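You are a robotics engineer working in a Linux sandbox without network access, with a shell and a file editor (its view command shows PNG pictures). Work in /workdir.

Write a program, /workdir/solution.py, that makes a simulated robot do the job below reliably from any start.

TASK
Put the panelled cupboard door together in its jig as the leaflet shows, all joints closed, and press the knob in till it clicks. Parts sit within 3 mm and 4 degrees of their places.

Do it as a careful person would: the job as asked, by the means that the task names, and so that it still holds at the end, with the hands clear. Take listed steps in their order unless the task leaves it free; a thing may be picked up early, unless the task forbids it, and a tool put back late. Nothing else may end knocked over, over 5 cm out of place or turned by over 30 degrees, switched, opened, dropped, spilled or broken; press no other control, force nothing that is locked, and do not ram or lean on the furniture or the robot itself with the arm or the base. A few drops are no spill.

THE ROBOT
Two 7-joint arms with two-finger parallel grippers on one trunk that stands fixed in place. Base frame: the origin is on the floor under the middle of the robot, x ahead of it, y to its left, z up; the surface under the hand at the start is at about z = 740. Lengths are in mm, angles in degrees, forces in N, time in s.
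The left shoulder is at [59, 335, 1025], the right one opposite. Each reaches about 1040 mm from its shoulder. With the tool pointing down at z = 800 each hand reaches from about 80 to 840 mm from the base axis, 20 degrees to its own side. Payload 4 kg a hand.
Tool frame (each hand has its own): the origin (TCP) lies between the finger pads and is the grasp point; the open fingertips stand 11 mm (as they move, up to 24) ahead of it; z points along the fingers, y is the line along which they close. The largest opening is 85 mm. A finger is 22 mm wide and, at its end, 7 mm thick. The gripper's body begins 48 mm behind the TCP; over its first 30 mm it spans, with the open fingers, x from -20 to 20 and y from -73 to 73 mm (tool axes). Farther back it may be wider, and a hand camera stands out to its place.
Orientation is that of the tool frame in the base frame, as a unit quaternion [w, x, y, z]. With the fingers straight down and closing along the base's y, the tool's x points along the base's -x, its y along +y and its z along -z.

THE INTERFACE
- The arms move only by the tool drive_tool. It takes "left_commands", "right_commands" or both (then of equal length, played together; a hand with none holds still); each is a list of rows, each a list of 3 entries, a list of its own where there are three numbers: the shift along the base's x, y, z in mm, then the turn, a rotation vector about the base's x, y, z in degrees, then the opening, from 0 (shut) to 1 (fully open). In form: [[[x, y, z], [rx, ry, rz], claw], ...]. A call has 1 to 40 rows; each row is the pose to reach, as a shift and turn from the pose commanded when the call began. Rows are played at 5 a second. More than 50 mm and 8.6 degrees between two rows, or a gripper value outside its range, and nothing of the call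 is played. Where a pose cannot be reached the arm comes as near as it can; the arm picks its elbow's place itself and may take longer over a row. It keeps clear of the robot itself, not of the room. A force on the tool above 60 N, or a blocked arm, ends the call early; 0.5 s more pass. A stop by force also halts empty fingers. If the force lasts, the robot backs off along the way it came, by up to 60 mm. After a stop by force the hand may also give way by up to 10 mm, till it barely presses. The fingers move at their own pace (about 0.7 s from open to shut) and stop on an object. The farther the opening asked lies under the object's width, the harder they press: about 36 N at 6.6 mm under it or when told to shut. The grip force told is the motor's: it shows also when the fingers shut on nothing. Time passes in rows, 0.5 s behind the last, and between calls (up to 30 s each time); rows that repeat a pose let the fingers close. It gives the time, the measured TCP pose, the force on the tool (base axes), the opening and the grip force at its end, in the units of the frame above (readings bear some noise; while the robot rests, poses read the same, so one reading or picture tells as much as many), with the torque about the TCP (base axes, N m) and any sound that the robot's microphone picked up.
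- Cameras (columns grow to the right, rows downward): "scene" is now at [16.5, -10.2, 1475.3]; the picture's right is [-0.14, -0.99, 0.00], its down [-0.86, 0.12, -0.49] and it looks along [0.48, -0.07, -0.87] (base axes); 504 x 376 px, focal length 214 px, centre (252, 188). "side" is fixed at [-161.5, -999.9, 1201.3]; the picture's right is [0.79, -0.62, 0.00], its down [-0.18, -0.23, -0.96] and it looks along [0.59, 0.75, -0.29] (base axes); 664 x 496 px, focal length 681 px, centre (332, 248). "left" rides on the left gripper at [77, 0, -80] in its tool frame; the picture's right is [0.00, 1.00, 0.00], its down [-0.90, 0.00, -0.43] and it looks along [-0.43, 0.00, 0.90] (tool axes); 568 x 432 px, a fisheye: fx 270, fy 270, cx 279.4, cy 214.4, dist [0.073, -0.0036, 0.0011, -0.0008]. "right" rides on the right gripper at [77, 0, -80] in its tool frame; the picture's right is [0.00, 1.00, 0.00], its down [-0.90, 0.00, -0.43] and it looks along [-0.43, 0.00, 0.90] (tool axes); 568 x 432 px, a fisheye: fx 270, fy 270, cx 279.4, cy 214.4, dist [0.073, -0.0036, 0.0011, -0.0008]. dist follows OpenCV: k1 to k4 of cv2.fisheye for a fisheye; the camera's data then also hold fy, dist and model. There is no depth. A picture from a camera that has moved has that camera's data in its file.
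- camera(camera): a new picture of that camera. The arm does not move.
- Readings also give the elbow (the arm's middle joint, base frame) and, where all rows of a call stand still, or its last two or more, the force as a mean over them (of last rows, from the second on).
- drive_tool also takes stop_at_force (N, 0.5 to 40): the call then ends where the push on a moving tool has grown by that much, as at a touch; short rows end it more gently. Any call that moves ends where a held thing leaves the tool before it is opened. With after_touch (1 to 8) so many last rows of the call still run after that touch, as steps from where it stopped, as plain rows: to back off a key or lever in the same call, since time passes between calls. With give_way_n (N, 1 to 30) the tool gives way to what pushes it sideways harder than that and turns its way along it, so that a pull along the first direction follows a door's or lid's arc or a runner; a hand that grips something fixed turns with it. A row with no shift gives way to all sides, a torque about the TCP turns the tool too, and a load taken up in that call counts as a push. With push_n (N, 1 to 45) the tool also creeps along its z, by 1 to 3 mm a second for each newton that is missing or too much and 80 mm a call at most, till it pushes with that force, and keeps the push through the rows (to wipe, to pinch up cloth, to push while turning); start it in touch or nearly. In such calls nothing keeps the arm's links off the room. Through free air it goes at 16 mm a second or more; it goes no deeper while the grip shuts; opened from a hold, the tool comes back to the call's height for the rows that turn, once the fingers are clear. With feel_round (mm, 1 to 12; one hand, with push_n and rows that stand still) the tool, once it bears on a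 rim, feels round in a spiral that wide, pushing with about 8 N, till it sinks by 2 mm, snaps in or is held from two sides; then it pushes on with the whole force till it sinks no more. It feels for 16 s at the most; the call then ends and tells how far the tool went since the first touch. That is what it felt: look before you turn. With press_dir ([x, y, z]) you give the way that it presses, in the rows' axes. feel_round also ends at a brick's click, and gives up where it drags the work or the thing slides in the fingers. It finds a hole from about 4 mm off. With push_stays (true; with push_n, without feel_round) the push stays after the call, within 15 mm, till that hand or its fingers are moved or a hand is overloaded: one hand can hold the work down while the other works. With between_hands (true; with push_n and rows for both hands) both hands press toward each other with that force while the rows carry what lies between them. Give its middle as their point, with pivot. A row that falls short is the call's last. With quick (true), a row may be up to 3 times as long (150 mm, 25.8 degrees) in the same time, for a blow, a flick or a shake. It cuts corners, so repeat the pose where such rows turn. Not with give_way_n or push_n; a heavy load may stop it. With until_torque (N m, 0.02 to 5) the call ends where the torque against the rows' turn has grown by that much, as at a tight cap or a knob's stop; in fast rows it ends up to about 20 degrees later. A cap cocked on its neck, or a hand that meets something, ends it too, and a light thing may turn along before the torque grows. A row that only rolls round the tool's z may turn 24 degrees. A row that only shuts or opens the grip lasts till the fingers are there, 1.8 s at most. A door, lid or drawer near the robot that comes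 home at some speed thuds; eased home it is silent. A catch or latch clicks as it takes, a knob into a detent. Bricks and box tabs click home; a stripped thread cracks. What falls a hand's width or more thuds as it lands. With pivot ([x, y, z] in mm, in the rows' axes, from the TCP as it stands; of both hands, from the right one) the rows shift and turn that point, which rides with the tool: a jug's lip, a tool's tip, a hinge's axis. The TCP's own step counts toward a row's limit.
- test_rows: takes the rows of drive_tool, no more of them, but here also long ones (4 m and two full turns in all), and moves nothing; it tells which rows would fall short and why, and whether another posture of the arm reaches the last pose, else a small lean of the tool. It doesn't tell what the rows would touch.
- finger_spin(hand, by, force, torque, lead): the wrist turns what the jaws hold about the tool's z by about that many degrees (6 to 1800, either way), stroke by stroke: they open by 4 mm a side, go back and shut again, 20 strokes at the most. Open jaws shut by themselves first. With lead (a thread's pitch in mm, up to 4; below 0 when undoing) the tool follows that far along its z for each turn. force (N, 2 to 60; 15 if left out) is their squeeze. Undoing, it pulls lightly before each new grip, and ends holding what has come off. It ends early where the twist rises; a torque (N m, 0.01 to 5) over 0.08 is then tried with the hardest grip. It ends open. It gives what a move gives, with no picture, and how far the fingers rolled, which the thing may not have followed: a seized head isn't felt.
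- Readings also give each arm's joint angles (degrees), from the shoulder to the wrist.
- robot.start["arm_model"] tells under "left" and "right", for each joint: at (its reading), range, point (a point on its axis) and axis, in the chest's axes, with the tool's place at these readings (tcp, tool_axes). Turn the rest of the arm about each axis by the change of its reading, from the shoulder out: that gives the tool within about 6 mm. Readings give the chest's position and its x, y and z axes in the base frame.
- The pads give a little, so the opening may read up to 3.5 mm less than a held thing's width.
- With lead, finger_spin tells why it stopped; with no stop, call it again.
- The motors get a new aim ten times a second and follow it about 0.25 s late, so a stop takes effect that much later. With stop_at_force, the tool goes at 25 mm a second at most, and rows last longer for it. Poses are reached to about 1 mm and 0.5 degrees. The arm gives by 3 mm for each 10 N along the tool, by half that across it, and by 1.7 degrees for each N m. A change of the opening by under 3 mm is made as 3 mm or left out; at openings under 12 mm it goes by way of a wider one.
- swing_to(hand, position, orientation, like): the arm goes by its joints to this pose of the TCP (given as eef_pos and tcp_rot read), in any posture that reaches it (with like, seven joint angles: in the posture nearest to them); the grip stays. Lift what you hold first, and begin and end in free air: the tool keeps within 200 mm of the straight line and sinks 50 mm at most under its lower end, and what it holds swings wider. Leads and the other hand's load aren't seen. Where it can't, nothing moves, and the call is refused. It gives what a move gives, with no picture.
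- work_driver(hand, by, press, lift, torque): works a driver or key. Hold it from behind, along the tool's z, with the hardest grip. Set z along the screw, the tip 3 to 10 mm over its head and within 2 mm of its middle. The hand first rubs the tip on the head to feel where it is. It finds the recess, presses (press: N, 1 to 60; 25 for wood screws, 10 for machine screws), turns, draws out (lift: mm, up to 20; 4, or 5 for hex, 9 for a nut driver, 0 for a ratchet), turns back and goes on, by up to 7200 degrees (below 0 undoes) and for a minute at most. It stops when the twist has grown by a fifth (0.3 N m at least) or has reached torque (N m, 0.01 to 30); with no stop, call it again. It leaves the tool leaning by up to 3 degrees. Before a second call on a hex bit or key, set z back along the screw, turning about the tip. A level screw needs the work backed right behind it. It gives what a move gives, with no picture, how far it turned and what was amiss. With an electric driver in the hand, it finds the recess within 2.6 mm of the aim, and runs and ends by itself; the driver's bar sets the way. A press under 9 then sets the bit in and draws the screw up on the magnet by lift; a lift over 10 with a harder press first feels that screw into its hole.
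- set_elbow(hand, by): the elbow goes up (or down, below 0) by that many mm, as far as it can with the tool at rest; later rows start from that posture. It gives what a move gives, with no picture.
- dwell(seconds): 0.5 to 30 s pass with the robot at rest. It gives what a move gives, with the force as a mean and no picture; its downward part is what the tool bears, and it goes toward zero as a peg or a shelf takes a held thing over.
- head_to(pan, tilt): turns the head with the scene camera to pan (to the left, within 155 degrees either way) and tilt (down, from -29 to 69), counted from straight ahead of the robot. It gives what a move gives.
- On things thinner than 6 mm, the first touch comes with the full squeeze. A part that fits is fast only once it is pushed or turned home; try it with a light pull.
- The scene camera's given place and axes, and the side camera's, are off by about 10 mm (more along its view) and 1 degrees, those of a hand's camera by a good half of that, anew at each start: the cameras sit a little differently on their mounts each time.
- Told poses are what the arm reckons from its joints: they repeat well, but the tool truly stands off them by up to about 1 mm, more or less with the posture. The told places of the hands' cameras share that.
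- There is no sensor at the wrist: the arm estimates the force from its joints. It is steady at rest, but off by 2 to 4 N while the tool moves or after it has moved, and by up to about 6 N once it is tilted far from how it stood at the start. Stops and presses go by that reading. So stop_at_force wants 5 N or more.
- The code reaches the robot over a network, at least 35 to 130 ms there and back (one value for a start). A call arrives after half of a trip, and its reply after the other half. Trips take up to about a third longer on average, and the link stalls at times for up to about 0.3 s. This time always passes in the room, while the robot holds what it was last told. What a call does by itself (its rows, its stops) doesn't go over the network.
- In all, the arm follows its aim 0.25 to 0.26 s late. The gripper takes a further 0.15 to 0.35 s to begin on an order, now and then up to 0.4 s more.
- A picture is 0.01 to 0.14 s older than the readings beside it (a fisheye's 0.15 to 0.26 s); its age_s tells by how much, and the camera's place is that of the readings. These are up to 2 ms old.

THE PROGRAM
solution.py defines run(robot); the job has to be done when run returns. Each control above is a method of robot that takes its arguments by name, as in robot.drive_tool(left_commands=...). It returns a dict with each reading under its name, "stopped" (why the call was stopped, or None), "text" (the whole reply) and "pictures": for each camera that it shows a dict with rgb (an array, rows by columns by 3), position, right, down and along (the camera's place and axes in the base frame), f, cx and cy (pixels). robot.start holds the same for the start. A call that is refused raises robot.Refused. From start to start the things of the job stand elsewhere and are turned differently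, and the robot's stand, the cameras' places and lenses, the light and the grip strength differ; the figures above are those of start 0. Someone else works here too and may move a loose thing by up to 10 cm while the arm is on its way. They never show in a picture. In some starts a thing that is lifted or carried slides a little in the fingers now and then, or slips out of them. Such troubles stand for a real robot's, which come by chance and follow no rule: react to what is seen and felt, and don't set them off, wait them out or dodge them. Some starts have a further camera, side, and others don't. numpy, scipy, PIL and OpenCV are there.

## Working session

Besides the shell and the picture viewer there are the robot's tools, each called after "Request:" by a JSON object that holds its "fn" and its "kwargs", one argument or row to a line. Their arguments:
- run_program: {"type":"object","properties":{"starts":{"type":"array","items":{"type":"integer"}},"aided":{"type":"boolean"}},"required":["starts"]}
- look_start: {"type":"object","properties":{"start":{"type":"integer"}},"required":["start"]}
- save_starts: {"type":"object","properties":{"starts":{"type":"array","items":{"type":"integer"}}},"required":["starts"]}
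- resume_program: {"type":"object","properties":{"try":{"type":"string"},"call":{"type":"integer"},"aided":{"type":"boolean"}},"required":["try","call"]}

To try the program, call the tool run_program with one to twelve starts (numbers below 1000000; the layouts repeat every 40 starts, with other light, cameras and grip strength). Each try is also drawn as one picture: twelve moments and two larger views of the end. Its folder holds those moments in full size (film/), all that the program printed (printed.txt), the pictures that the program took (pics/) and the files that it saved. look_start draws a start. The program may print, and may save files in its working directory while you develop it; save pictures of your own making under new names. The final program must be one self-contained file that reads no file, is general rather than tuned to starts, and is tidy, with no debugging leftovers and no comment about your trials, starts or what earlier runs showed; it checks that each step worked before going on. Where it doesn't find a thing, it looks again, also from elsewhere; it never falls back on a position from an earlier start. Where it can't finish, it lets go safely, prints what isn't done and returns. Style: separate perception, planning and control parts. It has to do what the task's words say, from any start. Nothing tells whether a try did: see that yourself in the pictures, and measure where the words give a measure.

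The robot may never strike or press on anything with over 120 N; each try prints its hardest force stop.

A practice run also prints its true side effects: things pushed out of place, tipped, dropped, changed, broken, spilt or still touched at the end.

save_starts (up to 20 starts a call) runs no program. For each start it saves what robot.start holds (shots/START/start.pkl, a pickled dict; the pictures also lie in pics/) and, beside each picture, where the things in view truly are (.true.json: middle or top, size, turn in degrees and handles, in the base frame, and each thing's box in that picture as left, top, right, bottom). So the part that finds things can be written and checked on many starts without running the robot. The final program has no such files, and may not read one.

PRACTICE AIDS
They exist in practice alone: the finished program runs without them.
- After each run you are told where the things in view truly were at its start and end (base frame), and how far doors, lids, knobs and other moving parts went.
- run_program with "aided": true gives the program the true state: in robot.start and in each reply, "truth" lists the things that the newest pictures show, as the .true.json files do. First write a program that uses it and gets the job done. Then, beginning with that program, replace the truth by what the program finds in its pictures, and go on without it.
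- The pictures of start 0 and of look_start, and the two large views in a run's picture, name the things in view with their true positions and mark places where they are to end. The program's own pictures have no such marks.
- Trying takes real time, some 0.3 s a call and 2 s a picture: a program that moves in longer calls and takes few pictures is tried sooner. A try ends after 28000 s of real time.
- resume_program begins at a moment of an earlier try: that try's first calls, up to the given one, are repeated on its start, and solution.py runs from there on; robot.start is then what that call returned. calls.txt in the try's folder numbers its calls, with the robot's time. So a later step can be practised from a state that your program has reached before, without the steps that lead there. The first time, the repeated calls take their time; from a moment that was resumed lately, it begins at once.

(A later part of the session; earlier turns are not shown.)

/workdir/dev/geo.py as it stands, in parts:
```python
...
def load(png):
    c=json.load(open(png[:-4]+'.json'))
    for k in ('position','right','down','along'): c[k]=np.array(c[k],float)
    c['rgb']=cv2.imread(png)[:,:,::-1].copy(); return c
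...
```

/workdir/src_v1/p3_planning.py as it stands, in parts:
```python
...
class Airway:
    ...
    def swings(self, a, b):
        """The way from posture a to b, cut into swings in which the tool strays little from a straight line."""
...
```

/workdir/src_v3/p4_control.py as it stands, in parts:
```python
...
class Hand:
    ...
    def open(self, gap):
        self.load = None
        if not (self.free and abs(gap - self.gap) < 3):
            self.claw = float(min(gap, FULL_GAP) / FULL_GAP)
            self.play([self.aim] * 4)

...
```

```bash
cd /workdir; cat > /tmp/a.py <<'E'
import pickle,numpy as np
np.set_printoptions(precision=2,suppress=True,linewidth=200)
R=[x for x in pickle.load(open('/tmp/swings.pkl','rb')) if not x['ref'] and not x['stop']]
print(np.percentile([x['off'] for x in R],[50,90,99,100]))
D=np.array([np.abs(x['q1']-x['q0']) for x in R]); dt=np.array([x['dt'] for x in R]); L=np.array([x['len'] for x in R])
import matplotlib; 
E
cat > /tmp/a.py <<'E'
import pickle,numpy as np,cv2
np.set_printoptions(precision=2,suppress=True,linewidth=200)
R=[x for x in pickle.load(open('/tmp/swings.pkl','rb')) if not x['ref'] and not x['stop']]
print(np.percentile([x['off'] for x in R],[50,90,99,100]))
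D=np.array([np.abs(x['q1']-x['q0']) for x in R]); dt=np.array([x['dt'] for x in R]); L=np.array([x['len'] for x in R])
m=D.max(1)
for lo in range(0,260,20):
    s=(m>=lo)&(m<lo+20)
    if s.any(): print(lo,s.sum(),np.percentile(dt[s],[0,10,50,90,99,100]))
A=np.c_[np.ones(len(m)),m,L]; w=np.ones(len(m))
for _ in range(20):
    c=np.linalg.lstsq(A*w[:,None],dt*w,rcond=None)[0]; e=dt-A@c; w=1/np.sqrt(np.abs(e)+0.05)*np.where(e>0,0.5,1)
print(c,np.percentile(e,[1,10,50,90,99]))
for k in np.argsort(-e)[:14]: x=R[k]; print(x['id'],'%.1f'%e[k],x['q0'].round().astype(int),x['q1'].round().astype(int),*['%s %d'%(k,x[k]) for k in('bulge','other','trunk','ang','gap')])
E
python /tmp/a.py
```

```text
[1.49 2.78 4.28 5.9 ]
0 185 [0.7  1.3  1.7  2.3  3.65 8.5 ]
20 865 [ 1.6   1.8   2.4   3.1   6.56 32.1 ]
40 982 [ 2.5  2.8  3.2  4.   6.9 11.1]
60 522 [ 3.4  3.8  4.2  4.9  8.3 12.7]
80 162 [ 4.3   4.7   5.2   5.99  7.26 10.6 ]
100 78 [ 5.4   5.9   6.4   7.83 11.33 14.8 ]
120 44 [ 6.8   6.93  7.3   9.   10.3  10.3 ]
140 31 [ 7.8   7.9   8.3   8.9  11.36 11.9 ]
160 13 [ 8.8   8.96  9.7  11.26 14.82 15.3 ]
180 9 [ 9.9  10.06 10.5  11.   11.72 11.8 ]
200 15 [10.8  10.94 11.3  12.28 17.93 18.8 ]
220 8 [12.   12.   12.45 12.89 13.08 13.1 ]
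240 20 [13.   13.   13.15 13.8  14.29 14.4 ]
[ 0.78  0.05 -0.  ] [-0.27 -0.11  0.13  0.85  4.62]
020_start43/341 30.0 [-55  65 -22 130  90 -54  38] [-59  60 -42 141  65 -28  61] bulge 15 other 200 trunk 102 ang 2 gap 30
021_start54/68 8.8 [-71  18 -62  94  16  77 142] [ -3  58 -28  51  -6  65 140] bulge 79 other 50 trunk 181 ang 7 gap 85
021_start55/67 8.4 [   9   46  -50   87 -116  -57  105] [-17  38 -57  90 -78 -18 118] bulge 36 other 200 trunk 200 ang 4 gap 85
021_start48/67 8.3 [  19   50  -47   76 -118  -61  106] [  7  40 -34 124 -53 -30  -8] bulge 68 other 200 trunk 146 ang 13 gap 85
021_start61/67 8.1 [  12   47  -49   84 -116  -58  105] [-14  39 -57  87 -78 -20 118] bulge 37 other 200 trunk 200 ang 4 gap 85
021_start57/60 7.9 [-70  18 -61  94  16  77 142] [-10  70 -39  51   4  56 145] bulge 94 other 65 trunk 182 ang 8 gap 85
021_start56/67 7.8 [-70  18 -62  94  16  77 142] [ -42   38  -31  100    1   45 -135] bulge 13 other 200 trunk 182 ang 178 gap 85
021_start54/134 7.8 [ 36  35 -10 127   4 -26 -87] [  8  43 -19  74   4  29 -53] bulge 46 other 103 trunk 89 ang 1 gap 85
021_start48/449 7.6 [-71  18 -62  94  16  77 141] [-42  36 -52  91  41  48 121] bulge 28 other 200 trunk 181 ang 2 gap 85
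021_start58/52 7.6 [ 20  34 -39 101  56  48 -84] [  41   46  -29  114   78   64 -108] bulge 19 other 200 trunk 47 ang 3 gap 85
021_start59/53 7.6 [  21   37  -33   92 -128  -48  105] [-25  26 -47  94 -60  16 125] bulge 98 other 200 trunk 200 ang 12 gap 85
021_start50/59 7.5 [  25   49  -47   78 -118  -63   99] [ -5  39 -54  84 -76 -22 111] bulge 43 other 200 trunk 200 ang 5 gap 85
021_start51/52 7.4 [-70  18 -61  94  16  78 142] [-40  38 -55  82   7  59 141] bulge 19 other 167 trunk 181 ang 2 gap 85
021_start48/365 7.4 [-70  18 -61  94  16  78 142] [-41  36 -52  91  41  49 122] bulge 28 other 200 trunk 181 ang 2 gap 85
```

```bash
cd /workdir; cat > /tmp/a.py <<'E'
import pickle,glob,numpy as np
np.set_printoptions(precision=0,suppress=True,linewidth=200)
for f in sorted(glob.glob('runs/02[01]_*/tape.pkl')):
    start,tape=pickle.load(open(f,'rb'))
    for n,(nm,k,r) in enumerate(tape):
        if isinstance(r,dict) and 'left the tool' in (r.get('stopped') or ''):
            h='left' if '(left hand)' in r['stopped'] else 'right'
            nx=next(t[2] for t in tape[n+1:] if isinstance(t[2],dict) and 'left_eef_pos' in t[2])
            pv=next(t[2] for t in tape[n-1::-1] if isinstance(t[2],dict) and 'left_eef_pos' in t[2])
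            print(f[5:16],n+1,nm,h,'gap',pv[h+'_finger_gap'],r[h+'_finger_gap'],nx[h+'_finger_gap'],'dt %.1f'%(nx['clock']-r['clock']),np.array(r[h+'_eef_pos']),r.get('heard'))
E
python /tmp/a.py; cat dev/ed.py; cat dev/mock_extra.py; cat /tmp/k.py; cat dev/grab.py
```

```text
020_start42 329 swing_to left gap 36.0 0.0 20.1 dt 1.8 [511.   5. 830.] None
020_start42 570 drive_tool left gap 30.0 0.0 20.1 dt 1.8 [634. 150. 804.] None
020_start42 615 swing_to left gap 30.0 0.0 20.1 dt 1.8 [530. 153. 800.] None
020_start42 729 swing_to right gap 28.5 0.0 20.1 dt 1.8 [ 474. -115.  823.] None
020_start43 352 swing_to right gap 14.1 0.0 20.0 dt 1.7 [ 563. -314.  901.] None
020_start49 299 drive_tool right gap 14.0 0.0 20.0 dt 1.8 [ 614. -316.  902.] None
021_start48 304 drive_tool left gap 36.5 25.1 0.0 dt 1.4 [786.  90. 804.] None
021_start48 305 swing_to left gap 25.1 0.0 20.1 dt 1.9 [786.  90. 804.] None
021_start48 387 drive_tool right gap 36.1 25.1 0.0 dt 1.5 [788.  51. 801.] None
021_start48 955 swing_to right gap 14.1 0.0 20.1 dt 2.5 [720.  -7. 994.] thud
021_start50 305 swing_to right gap 13.9 0.0 20.1 dt 1.7 [ 636. -347.  951.] None
021_start51 109 drive_tool left gap 36.1 0.0 20.0 dt 2.0 [528. 337. 802.] None
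021_start51 318 swing_to right gap 36.1 21.2 0.0 dt 1.7 [ 450. -164.  899.] None
021_start51 454 swing_to right gap 12.4 0.0 0.0 dt 1.6 [ 633. -269.  902.] None
021_start51 496 swing_to right gap 7.1 0.0 20.0 dt 2.0 [ 633. -267.  901.] None
021_start54 502 swing_to left gap 36.0 11.5 0.0 dt 4.6 [755. 289. 806.] None
021_start59 401 swing_to left gap 36.0 0.0 20.1 dt 1.8 [520. 299. 882.] None
def sub(f,a,b,n=1):
    f={'g':'p1_geometry','p':'p2_perception','n':'p3_planning','c':'p4_control','j':'p5_job'}[f]; f=f'/workdir/src/{f}.py'
    s=open(f).read(); assert s.count(a)>=1,(f,a); open(f,'w').write(s.replace(a,b) if n==0 else s.replace(a,b,n))
def cut(f,a,b,new):
    f={'g':'p1_geometry','p':'p2_perception','n':'p3_planning','c':'p4_control','j':'p5_job'}[f]; f=f'/workdir/src/{f}.py'
    s=open(f).read(); i=s.index(a); j=s.index(b,i) if b else len(s); open(f,'w').write(s[:i]+new+s[j:])
def _sh(me,part,J=J,_o=Porter.__dict__.get('_shove0') or Porter.shove):
    w=shoves(part,me.scene); r=_o(me,part)
    if r: part.T=shift(w[0][3]*SHOVE*0.8)@part.T
    return r
if not hasattr(Porter,'_shove0'): Porter._shove0=Porter.shove
Porter.shove=_sh
exec(open('/workdir/dev/dbg.py').read())
sc=truth_scene(36); k=[b for b in sc.loose if b.kind=='knob'][0]
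fx=Boxes(sc.obstacles(k)); o=picks(k,fx); sp=free_spots(k,sc.jig,Boxes([b for b in sc.obstacles(k) if b is not sc.bench]))
print(k.T,sorted(set(round(float(x.tool(k)[2,2]),2) for x in o)))
print([(round(x.cost,1),x.tool(k)[2,2].round(2)) for x in o if layings(k,x,sp[0][1])][:8])
print([best_laying(k,o,s,fx)[0] for w,s in sp[:6]])
sc=truth_scene(4); p=[b for b in sc.loose if b.kind=='panel'][1]; sc.loose.remove([b for b in sc.loose if b.kind=='panel'][0])
for n in ('bottom stile','left rail','right rail','middle rail','right panel'): sc.door[n]=Body(SLOTS[n].kind,sc.jig.T@SLOTS[n].T)
sc.loose=[p]; fx=Boxes(sc.obstacles(p)); o=picks(p,fx)
print([(round(x.cost,1),x.grip.width,x.tool(p)[:3,2].round(2)) for x in o[:40:3]])
for side in (1,-1):
    e=placings(side,grips_of('panel'),SLOTS['left panel'],sc.jig.T@SLOTS['left panel'].T,fx)
    print(side,sorted(set((round(c,1),tuple((sc.jig.T@SLOTS['left panel'].T@s@g.T)[:3,2].round(2).tolist())) for g,(c,s) in e.items()))[:8])
sl=SLOTS['left panel']
for pl in plans_for(p,sl,sc.jig.T@sl.T,fx,True)[:8]:
    print('%.1f'%pl.cost,pl.pick.side,pl.pick.grip.width,pl.pick.tool(p)[:3,2].round(2),pl.pick.grip.T[:3,3].round(),pl.pick.grip.T[:3,2],'|',pl.grip.T[:3,3].round(),pl.grip.T[:3,2], None if pl.meeting is None else (pl.meeting[:3,3],(pl.meeting@pl.pick.grip.T)[:3,2],(pl.meeting@pl.grip.T)[:3,2]))
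"""grab(run, upto): pickle the scene and the views of the latest take_stock call"""
import sys; sys.path.insert(0,'/workdir/dev')
from replay import *
import pickle
def pack(V,sc):
    def B(b): return (b.kind,b.T.copy(),b.shape.boxes.copy())
    return dict(views=[dict(mount=v.lens.mount.copy(),gains=v.lens.gains.copy(),hands=[B(b) for b in v.hands],raw=v.raw,told=v.told,focal=v.focal,centre=v.centre,dist=v.dist) for v in V],
      things=[B(b) for b in sc.things()],door=list(sc.door),part=B(sc.jig))
if __name__=='__main__':
    run,upto=sys.argv[1],int(sys.argv[2])
    G=replay(run,upto,patch="_LAST=[]\n_wrap(Scout,'find_parts',after=lambda r,s,me,v: _LAST.__setitem__(slice(None),[list(v)]))")
    pickle.dump(pack(G['_LAST'][0],G['J'].scene),open(f'/tmp/g_{run}_{upto}.pkl','wb'))
```

```bash
cd /workdir; wc -l src/*; ls dev; ls runs | tail -15
```

```text
   349 src/p1_geometry.py
   660 src/p2_perception.py
   851 src/p3_planning.py
   294 src/p4_control.py
   592 src/p5_job.py
  2746 total
base.py
build.py
cases.pkl
dbg.py
dims.py
ed.py
geo.py
grab.py
hooks.py
maps.py
mock.py
mock_extra.py
mont.py
replay.py
snap.py
survey0.py
tail.py
020_start46
020_start47
020_start49
021_start41
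021_start48
021_start50
021_start51
021_start54
021_start55
021_start56
021_start57
021_start58
021_start59
021_start60
021_start61
```

```bash
cd /workdir; cat src/p1_geometry.py
```

```text
"""Assemble the panelled cupboard door in its jig and press the knob in.

Sections: geometry and models, perception, planning, control, the job.
Lengths are in mm, angles in degrees, forces in N.  Poses are 4 x 4 matrices.
"""
import itertools
from contextlib import suppress
from functools import lru_cache

import cv2
import numpy as np
from scipy import ndimage
from scipy.spatial import ConvexHull
from scipy.spatial.transform import Rotation

# =============================================================================
# Geometry and models
# =============================================================================

X, Y, Z = np.eye(3)


class Trouble(Exception):
    """A step did not work out."""


def unit(v):
    v = np.asarray(v, float)
    return v / (np.linalg.norm(v, axis=-1, keepdims=True) + 1e-12)


def pose(rotation, position=(0, 0, 0)):
    T = np.eye(4)
    T[:3, :3], T[:3, 3] = rotation, position
    return T


def frame(x, z, position=(0, 0, 0)):
    """The pose with this z axis whose x axis comes nearest to the given one."""
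    z = unit(z)
    y = unit(np.cross(z, x))
    return pose(np.column_stack([np.cross(y, z), y, z]), position)


def shift(vector):
    return pose(np.eye(3), vector)


def twist(six):
    return pose(Rotation.from_rotvec(np.array(six[3:], float), degrees=True).as_matrix(), six[:3])


def turn(axis, angle):
    return twist(np.r_[0, 0, 0, unit(axis) * angle])


def inv(T):
    return pose(T[:3, :3].T, -T[:3, :3].T @ T[:3, 3])


def apply(T, points):
    return np.asarray(points, float) @ T[:3, :3].T + T[:3, 3]


def about(point, T):
    """The rotation T carried out about a point."""
    return shift(point) @ T @ shift(-np.asarray(point))


def step_between(A, B):
    """Shift and rotation vector (base axes) that take pose A to pose B."""
    return B[:3, 3] - A[:3, 3], Rotation.from_matrix(B[:3, :3] @ A[:3, :3].T).as_rotvec(degrees=True)


def distance(A, B):
    """How far two poses are apart, as (mm, degrees)."""
    return tuple(float(np.linalg.norm(v)) for v in step_between(A, B))


def between(A, B, shares):
    """Poses along the straight way from A to B."""
    move, spin = step_between(A, B)
    shares = np.asarray(shares, float)[:, None]
    poses = np.tile(np.eye(4), (len(shares), 1, 1))
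    poses[:, :3, :3] = Rotation.from_rotvec(shares * spin, degrees=True).as_matrix() @ A[:3, :3]
    poses[:, :3, 3] = A[:3, 3] + shares * move
    return poses


def along_path(path, step, angle):
    """The poses of a path, at most so far apart, without its first."""
    pieces = []
    for A, B in zip(path, path[1:]):
        length, swing = distance(A, B)
        count = max(1, int(np.ceil(max(length / step, swing / angle))))
        pieces.append(between(A, B, np.arange(1, count + 1) / count))
    return np.concatenate(pieces)


class Solid:
    """A convex piece of a thing."""

    def __init__(self, vertices, material="wood"):
        self.vertices, self.material = np.asarray(vertices, float), material
        self.hull = ConvexHull(self.vertices)
        self.planes = np.unique(self.hull.equations.round(6), axis=0)

    def edges(self):
        """Each edge as its two ends and the normals of its two faces."""
        normals = self.hull.equations[:, :3]
        for i, (corners, neighbours) in enumerate(zip(self.hull.simplices, self.hull.neighbors)):
            for k, j in enumerate(neighbours):
                if j > i and normals[i] @ normals[j] < 0.9999:
                    yield (*self.vertices[np.delete(corners, k)], normals[i], normals[j])

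    def holds(self, points):
        return (points @ self.planes[:, :3].T + self.planes[:, 3]).max(1) < 0

    def hides(self, points, eye, margin=0.0):
        """Which of the points lie behind this solid as seen from the eye."""
        here = points @ self.planes[:, :3].T + self.planes[:, 3] - margin
        there = self.planes[:, :3] @ eye + self.planes[:, 3] - margin
        share = here / (here - there + 1e-9)
        enters = np.where(here > 0, np.where(there > 0, 2, share), 0).max(1)
        leaves = np.where((there > 0) & (here <= 0), share, 1).min(1)
        return enters < leaves


def block(xs, ys, zs, chamfer=0.0, material="wood"):
    corners = np.array(list(itertools.product(xs, ys, zs)), float)
    inward = np.sign(corners.mean(0) - corners) * chamfer
    return Solid(np.concatenate([corners + inward * (1 - axis) for axis in (X, Y, Z)]), material)


def turned(profile):
    """A solid of revolution about x, from (x, radius) pairs."""
    angles = np.radians(np.arange(0, 360, 15))
    return Solid([(x, r * np.cos(a), r * np.sin(a)) for x, r in profile for a in angles])


def span(half, middle=0.0):
    return middle - half, middle + half


class Shape:
    """Solids for seeing a thing, and boxes (low corner, high corner) for keeping clear of it."""

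    def __init__(self, solids, boxes=None, spacing=4.0, rings=(), has_edges=True):
        self.solids = solids
        if boxes is None:
            boxes = [(s.vertices.min(0), s.vertices.max(0)) for s in solids]
        self.boxes = np.array(boxes, float)
        self.radius = max(np.linalg.norm(s.vertices, axis=1).max() for s in solids)
        self.skin = np.concatenate([box_skin(low, high, 9.0) for low, high in self.boxes])
        if has_edges:
            rows = [self.sample(solid, spacing) for solid in solids] + list(rings)
            self.points, self.tangents, self.left, self.right = np.concatenate(rows).transpose(1, 0, 2)
            bend = (self.left * self.right).sum(1)
            self.creases = (bend < 0.3) | (bend > 0.99999)

    def sample(self, solid, spacing):
        """Points on the outer edges of a solid, with their tangents and face normals."""
        rows = []
        for a, b, left, right in solid.edges():
            length = np.linalg.norm(b - a)
            count = max(1, round(length / spacing)) if length > 1.5 else 0
            rows += [(a + (b - a) * (k + 0.5) / count, unit(b - a), left, right) for k in range(count)]
        rows = np.array(rows)
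        point, left, right = rows[:, 0], rows[:, 2], rows[:, 3]
        keep = np.ones(len(rows), bool)
        for other in self.solids:
            if other is not solid and other.material == solid.material:
                for probe in (unit(left - right), unit(right - left), left, right):
                    keep &= ~other.holds(point + 0.3 * probe - 0.02 * (left + right))
        return rows[keep]


def box_skin(low, high, spacing):
    """Points that cover the surface of a box."""
    axes = [np.linspace(a, b, int(np.ceil((b - a) / spacing)) + 1) for a, b in zip(low, high)]
    points = np.stack(np.meshgrid(*axes), -1).reshape(-1, 3)
    return points[(np.isclose(points, low) | np.isclose(points, high)).any(1)]


def ring(centre, radius, up):
    """Edge samples round the mouth of a hole that is bored along z."""
    angles = np.radians(np.arange(0, 360, 18))
    return np.array([(np.add(centre, radius * np.array([np.cos(a), np.sin(a), 0])),
                      (-np.sin(a), np.cos(a), 0), up, up) for a in angles], float)


class Body:
    """A thing of some shape at some pose, and the tool poses at which taking it has failed."""

    def __init__(self, kind, T, shape=None):
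        self.kind, self.T = kind, T
        self.shape, self.setbacks = shape or SHAPES[kind], []

    @property
    def position(self):
        return self.T[:3, 3]

    def at(self, T):
        return Body(self.kind, T, self.shape)


# Stiles and rails have x along their length, y across it toward the groove, z through their
# thickness.  A panel has x across, y upward.  The knob has x from its head toward its pin.
WIDTH, THICKNESS = 36.0, 20.0
STILE_LENGTH, RAIL_LENGTH, RAIL_PITCH = 300.0, 110.0, 132.0
GROOVE_WIDTH, GROOVE_DEPTH = 7.6, 6.0
TENON_LENGTH, TENON_WIDTH, TENON_THICKNESS = 18.0, 23.7, 6.4
PANEL_WIDTH, PANEL_HEIGHT, PANEL_EDGE = 106.0, 121.0, 6.0
FIELD_WIDTH, FIELD_HEIGHT, FIELD_THICKNESS = 72.0, 89.0, 14.0
HOLE_PLACE, HOLE_RADIUS = np.array([66.0, -3.0, THICKNESS / 2]), 3.7
HEAD_RADIUS, HEAD_BACK, COLLAR, PIN_TIP = 14.4, -10.5, 19.7, 31.5
PLATE, JIG_TOP = 11.4, 37.2
RACK_FLOOR, RACK_TOP, RACK_PITCH = 8.0, 21.8, 70.0
EASED = 0.15  # the bars' arrises are eased, so that their outlines look this much smaller


def grooved_bar(length, grooves):
    xs, edge, face = span(length / 2 - EASED), WIDTH / 2 - EASED, THICKNESS / 2 - EASED
    core = (-edge + GROOVE_DEPTH * (grooves > 1), edge - GROOVE_DEPTH * (grooves > 0))
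    return [block(xs, span(edge), (GROOVE_WIDTH / 2, face)),
            block(xs, span(edge), (-face, -GROOVE_WIDTH / 2)),
            block(xs, core, span(GROOVE_WIDTH / 2))]


def stile_shape(grooves, drilled=False):
    half = np.array([STILE_LENGTH, WIDTH, THICKNESS]) / 2
    return Shape(grooved_bar(STILE_LENGTH, grooves), [(-half, half)], 5.0,
                 [ring(HOLE_PLACE, HOLE_RADIUS, Z)] * drilled)


def rail_shape(grooves):
    half = np.array([RAIL_LENGTH, WIDTH, THICKNESS]) / 2
    tenons = np.array([half[0] + TENON_LENGTH - EASED, TENON_WIDTH / 2, TENON_THICKNESS / 2])
    ends = [block(xs, span(tenons[1]), span(tenons[2]), 0.8)
            for xs in ((half[0] - 1.5, tenons[0]), (-tenons[0], 1.5 - half[0]))]
    return Shape(grooved_bar(RAIL_LENGTH, grooves) + ends, [(-half, half), (-tenons, tenons)], 3.0)


def panel_shape():
    """A panel's edges are rounded: only its outline is sharp, and that looks a little small."""
    tongue, field = np.array([[PANEL_WIDTH, PANEL_HEIGHT, PANEL_EDGE], [FIELD_WIDTH, FIELD_HEIGHT, FIELD_THICKNESS]]) / 2
    shape = Shape([block(*map(span, tongue - (1.2, 1.1, 0))), block(*map(span, field - (1.5, 1.5, 0)), 2.6)],
                  [(-tongue, tongue), (-field, field)])
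    shape.creases[:] = False
    return shape


def knob_shape():
    return Shape([turned([(HEAD_BACK, 5.5), (-7.9, 12), (0, HEAD_RADIUS), (3.9, 13.1), (8.9, 7)]),
                  turned([(7.9, 7), (13.8, 7)]), turned([(13.8, 7), (17.9, 9.3), (COLLAR, 9.3)]),
                  turned([(COLLAR - 1, 3.7), (PIN_TIP - 1.5, 3.7), (PIN_TIP, 2.4)])], spacing=2.0)


def jig_shape():
    """The jig has its origin on the bench, under the middle of the door, and y along the door."""
    solids, zs = [block(span(44.8), span(171.8), (0, PLATE - 1.2), 0.0, "steel")], (PLATE - 1.4, JIG_TOP)
    for end in (-1, 1):
        solids.append(block(span(10.4), span(8.6, 159.5 * end), zs, 3.3))
        solids += [block(span(11.65, 22.25 * side), span(39.05, 129.15 * end), zs, 3.3) for side in (-1, 1)]
    return Shape(solids)


def rack_shape():
    slot = RACK_PITCH / 2
    parts = [span(55), span(slot - 3.55), (slot + 3.55, 55), (-55, -slot - 3.55)]
    heights = [(0, RACK_FLOOR)] + [(RACK_FLOOR, RACK_TOP)] * 3
    return Shape([block(xs, span(60), zs) for xs, zs in zip(parts, heights)])


def shelf_shape():
    """The shelf behind the jig, from the foot of its front edge, with room for the leaflet that leans on it."""
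    solids = [block((0, 210), span(250), (62, 78))] + [block((10.4, 190), span(8.6, y), (0, 62)) for y in (-230, 230)]
    leaflet = [((x, -212, low), (210, 212, high)) for x, low, high in ((22, 78, 160), (73, 160, 250), (129, 250, 350))]
    return Shape(solids, [(s.vertices.min(0), s.vertices.max(0)) for s in solids] + leaflet, 10.0)


def obstacle(kind, T, xs, ys, zs):
    return Body(kind, T, Shape([block(xs, ys, zs)], has_edges=False))


def make_shapes():
    return {"stile": stile_shape(0), "plain stile": stile_shape(1), "drilled stile": stile_shape(1, True),
            "rail": rail_shape(0), "end rail": rail_shape(1), "middle rail": rail_shape(2),
            "panel": panel_shape(), "knob": knob_shape(), "jig": jig_shape(), "rack": rack_shape(),
            "shelf": shelf_shape()}


SHAPES = make_shapes()
BENCH = 740.0
BRINK = 277.0  # how far the bench's front edge lies before the middle of the jig


class Scene:
    """What stands where: the jig, things that are not to be touched, loose parts, and the door so far."""

    def __init__(self):
        self.jig = self.rack = None
        self.furniture, self.clutter, self.loose, self.door = [], [], [], {}
        self.bench = obstacle("bench", shift(Z * BENCH), (0, 1400), span(1400), (-200, 0))

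    def standing(self):
        return [body for body in (self.jig, self.rack) if body] + self.furniture + list(self.door.values())

    def things(self, without=None):
        return self.standing() + [body for body in self.loose if body is not without]

    def obstacles(self, without=None):
        return [self.bench] + self.clutter + self.things(without)


FULL_GAP = 85.0
CAMERA = frame(Y, (-0.43, 0, 0.90), (77, 0, -80))
DOWN = frame(-X, -Z)


def fingertip(gap):
    """How far the fingertips stand ahead of the TCP: the linkage moves them out as it shuts."""
    return np.sqrt(57.5 ** 2 - (gap / 2 - 5.5) ** 2) - 33.0


def finger_boxes(gap):
    tip, inner, boxes = fingertip(gap), gap / 2, []
    for half_x, (y0, y1), (z0, z1) in (
            (11, (inner, inner + 7.5), (tip - 7, tip)),
            (11, (inner, inner + 11), (tip - 20, tip - 7)),
            (11, (inner, inner + 14), (tip - 39, tip - 20)),
            (17, (inner, inner + 33), (tip - 60, tip - 39)),
            (20, (min(inner, 14), 58 + gap * 0.18), (-108, tip - 60))):
        boxes += [((-half_x, y0, z0), (half_x, y1, z1)), ((-half_x, -y1, z0), (half_x, -y0, z1))]
    return boxes


PALM_BOXES = [((-32, -38, -100), (32, 38, -70)), ((-38, -38, -200), (38, 38, -100)),
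              ((-60, -22, -130), (-30, 22, -80)), ((30, -46, -195), (84, 46, -125))]
LENS_BOX = ((38, -24, -130), (108, 24, -74))


@lru_cache(maxsize=None)
def hand_shape(gap, own_view=False):
    """The gripper in its tool frame; a hand's own camera does not see its housing."""
    boxes = finger_boxes(gap) + PALM_BOXES[:3]
    if not own_view:
        boxes += [PALM_BOXES[3], LENS_BOX, ((-44, -44, -350), (44, 44, -200))]
    return Shape([block(*zip(low, high)) for low, high in boxes], has_edges=False)
```

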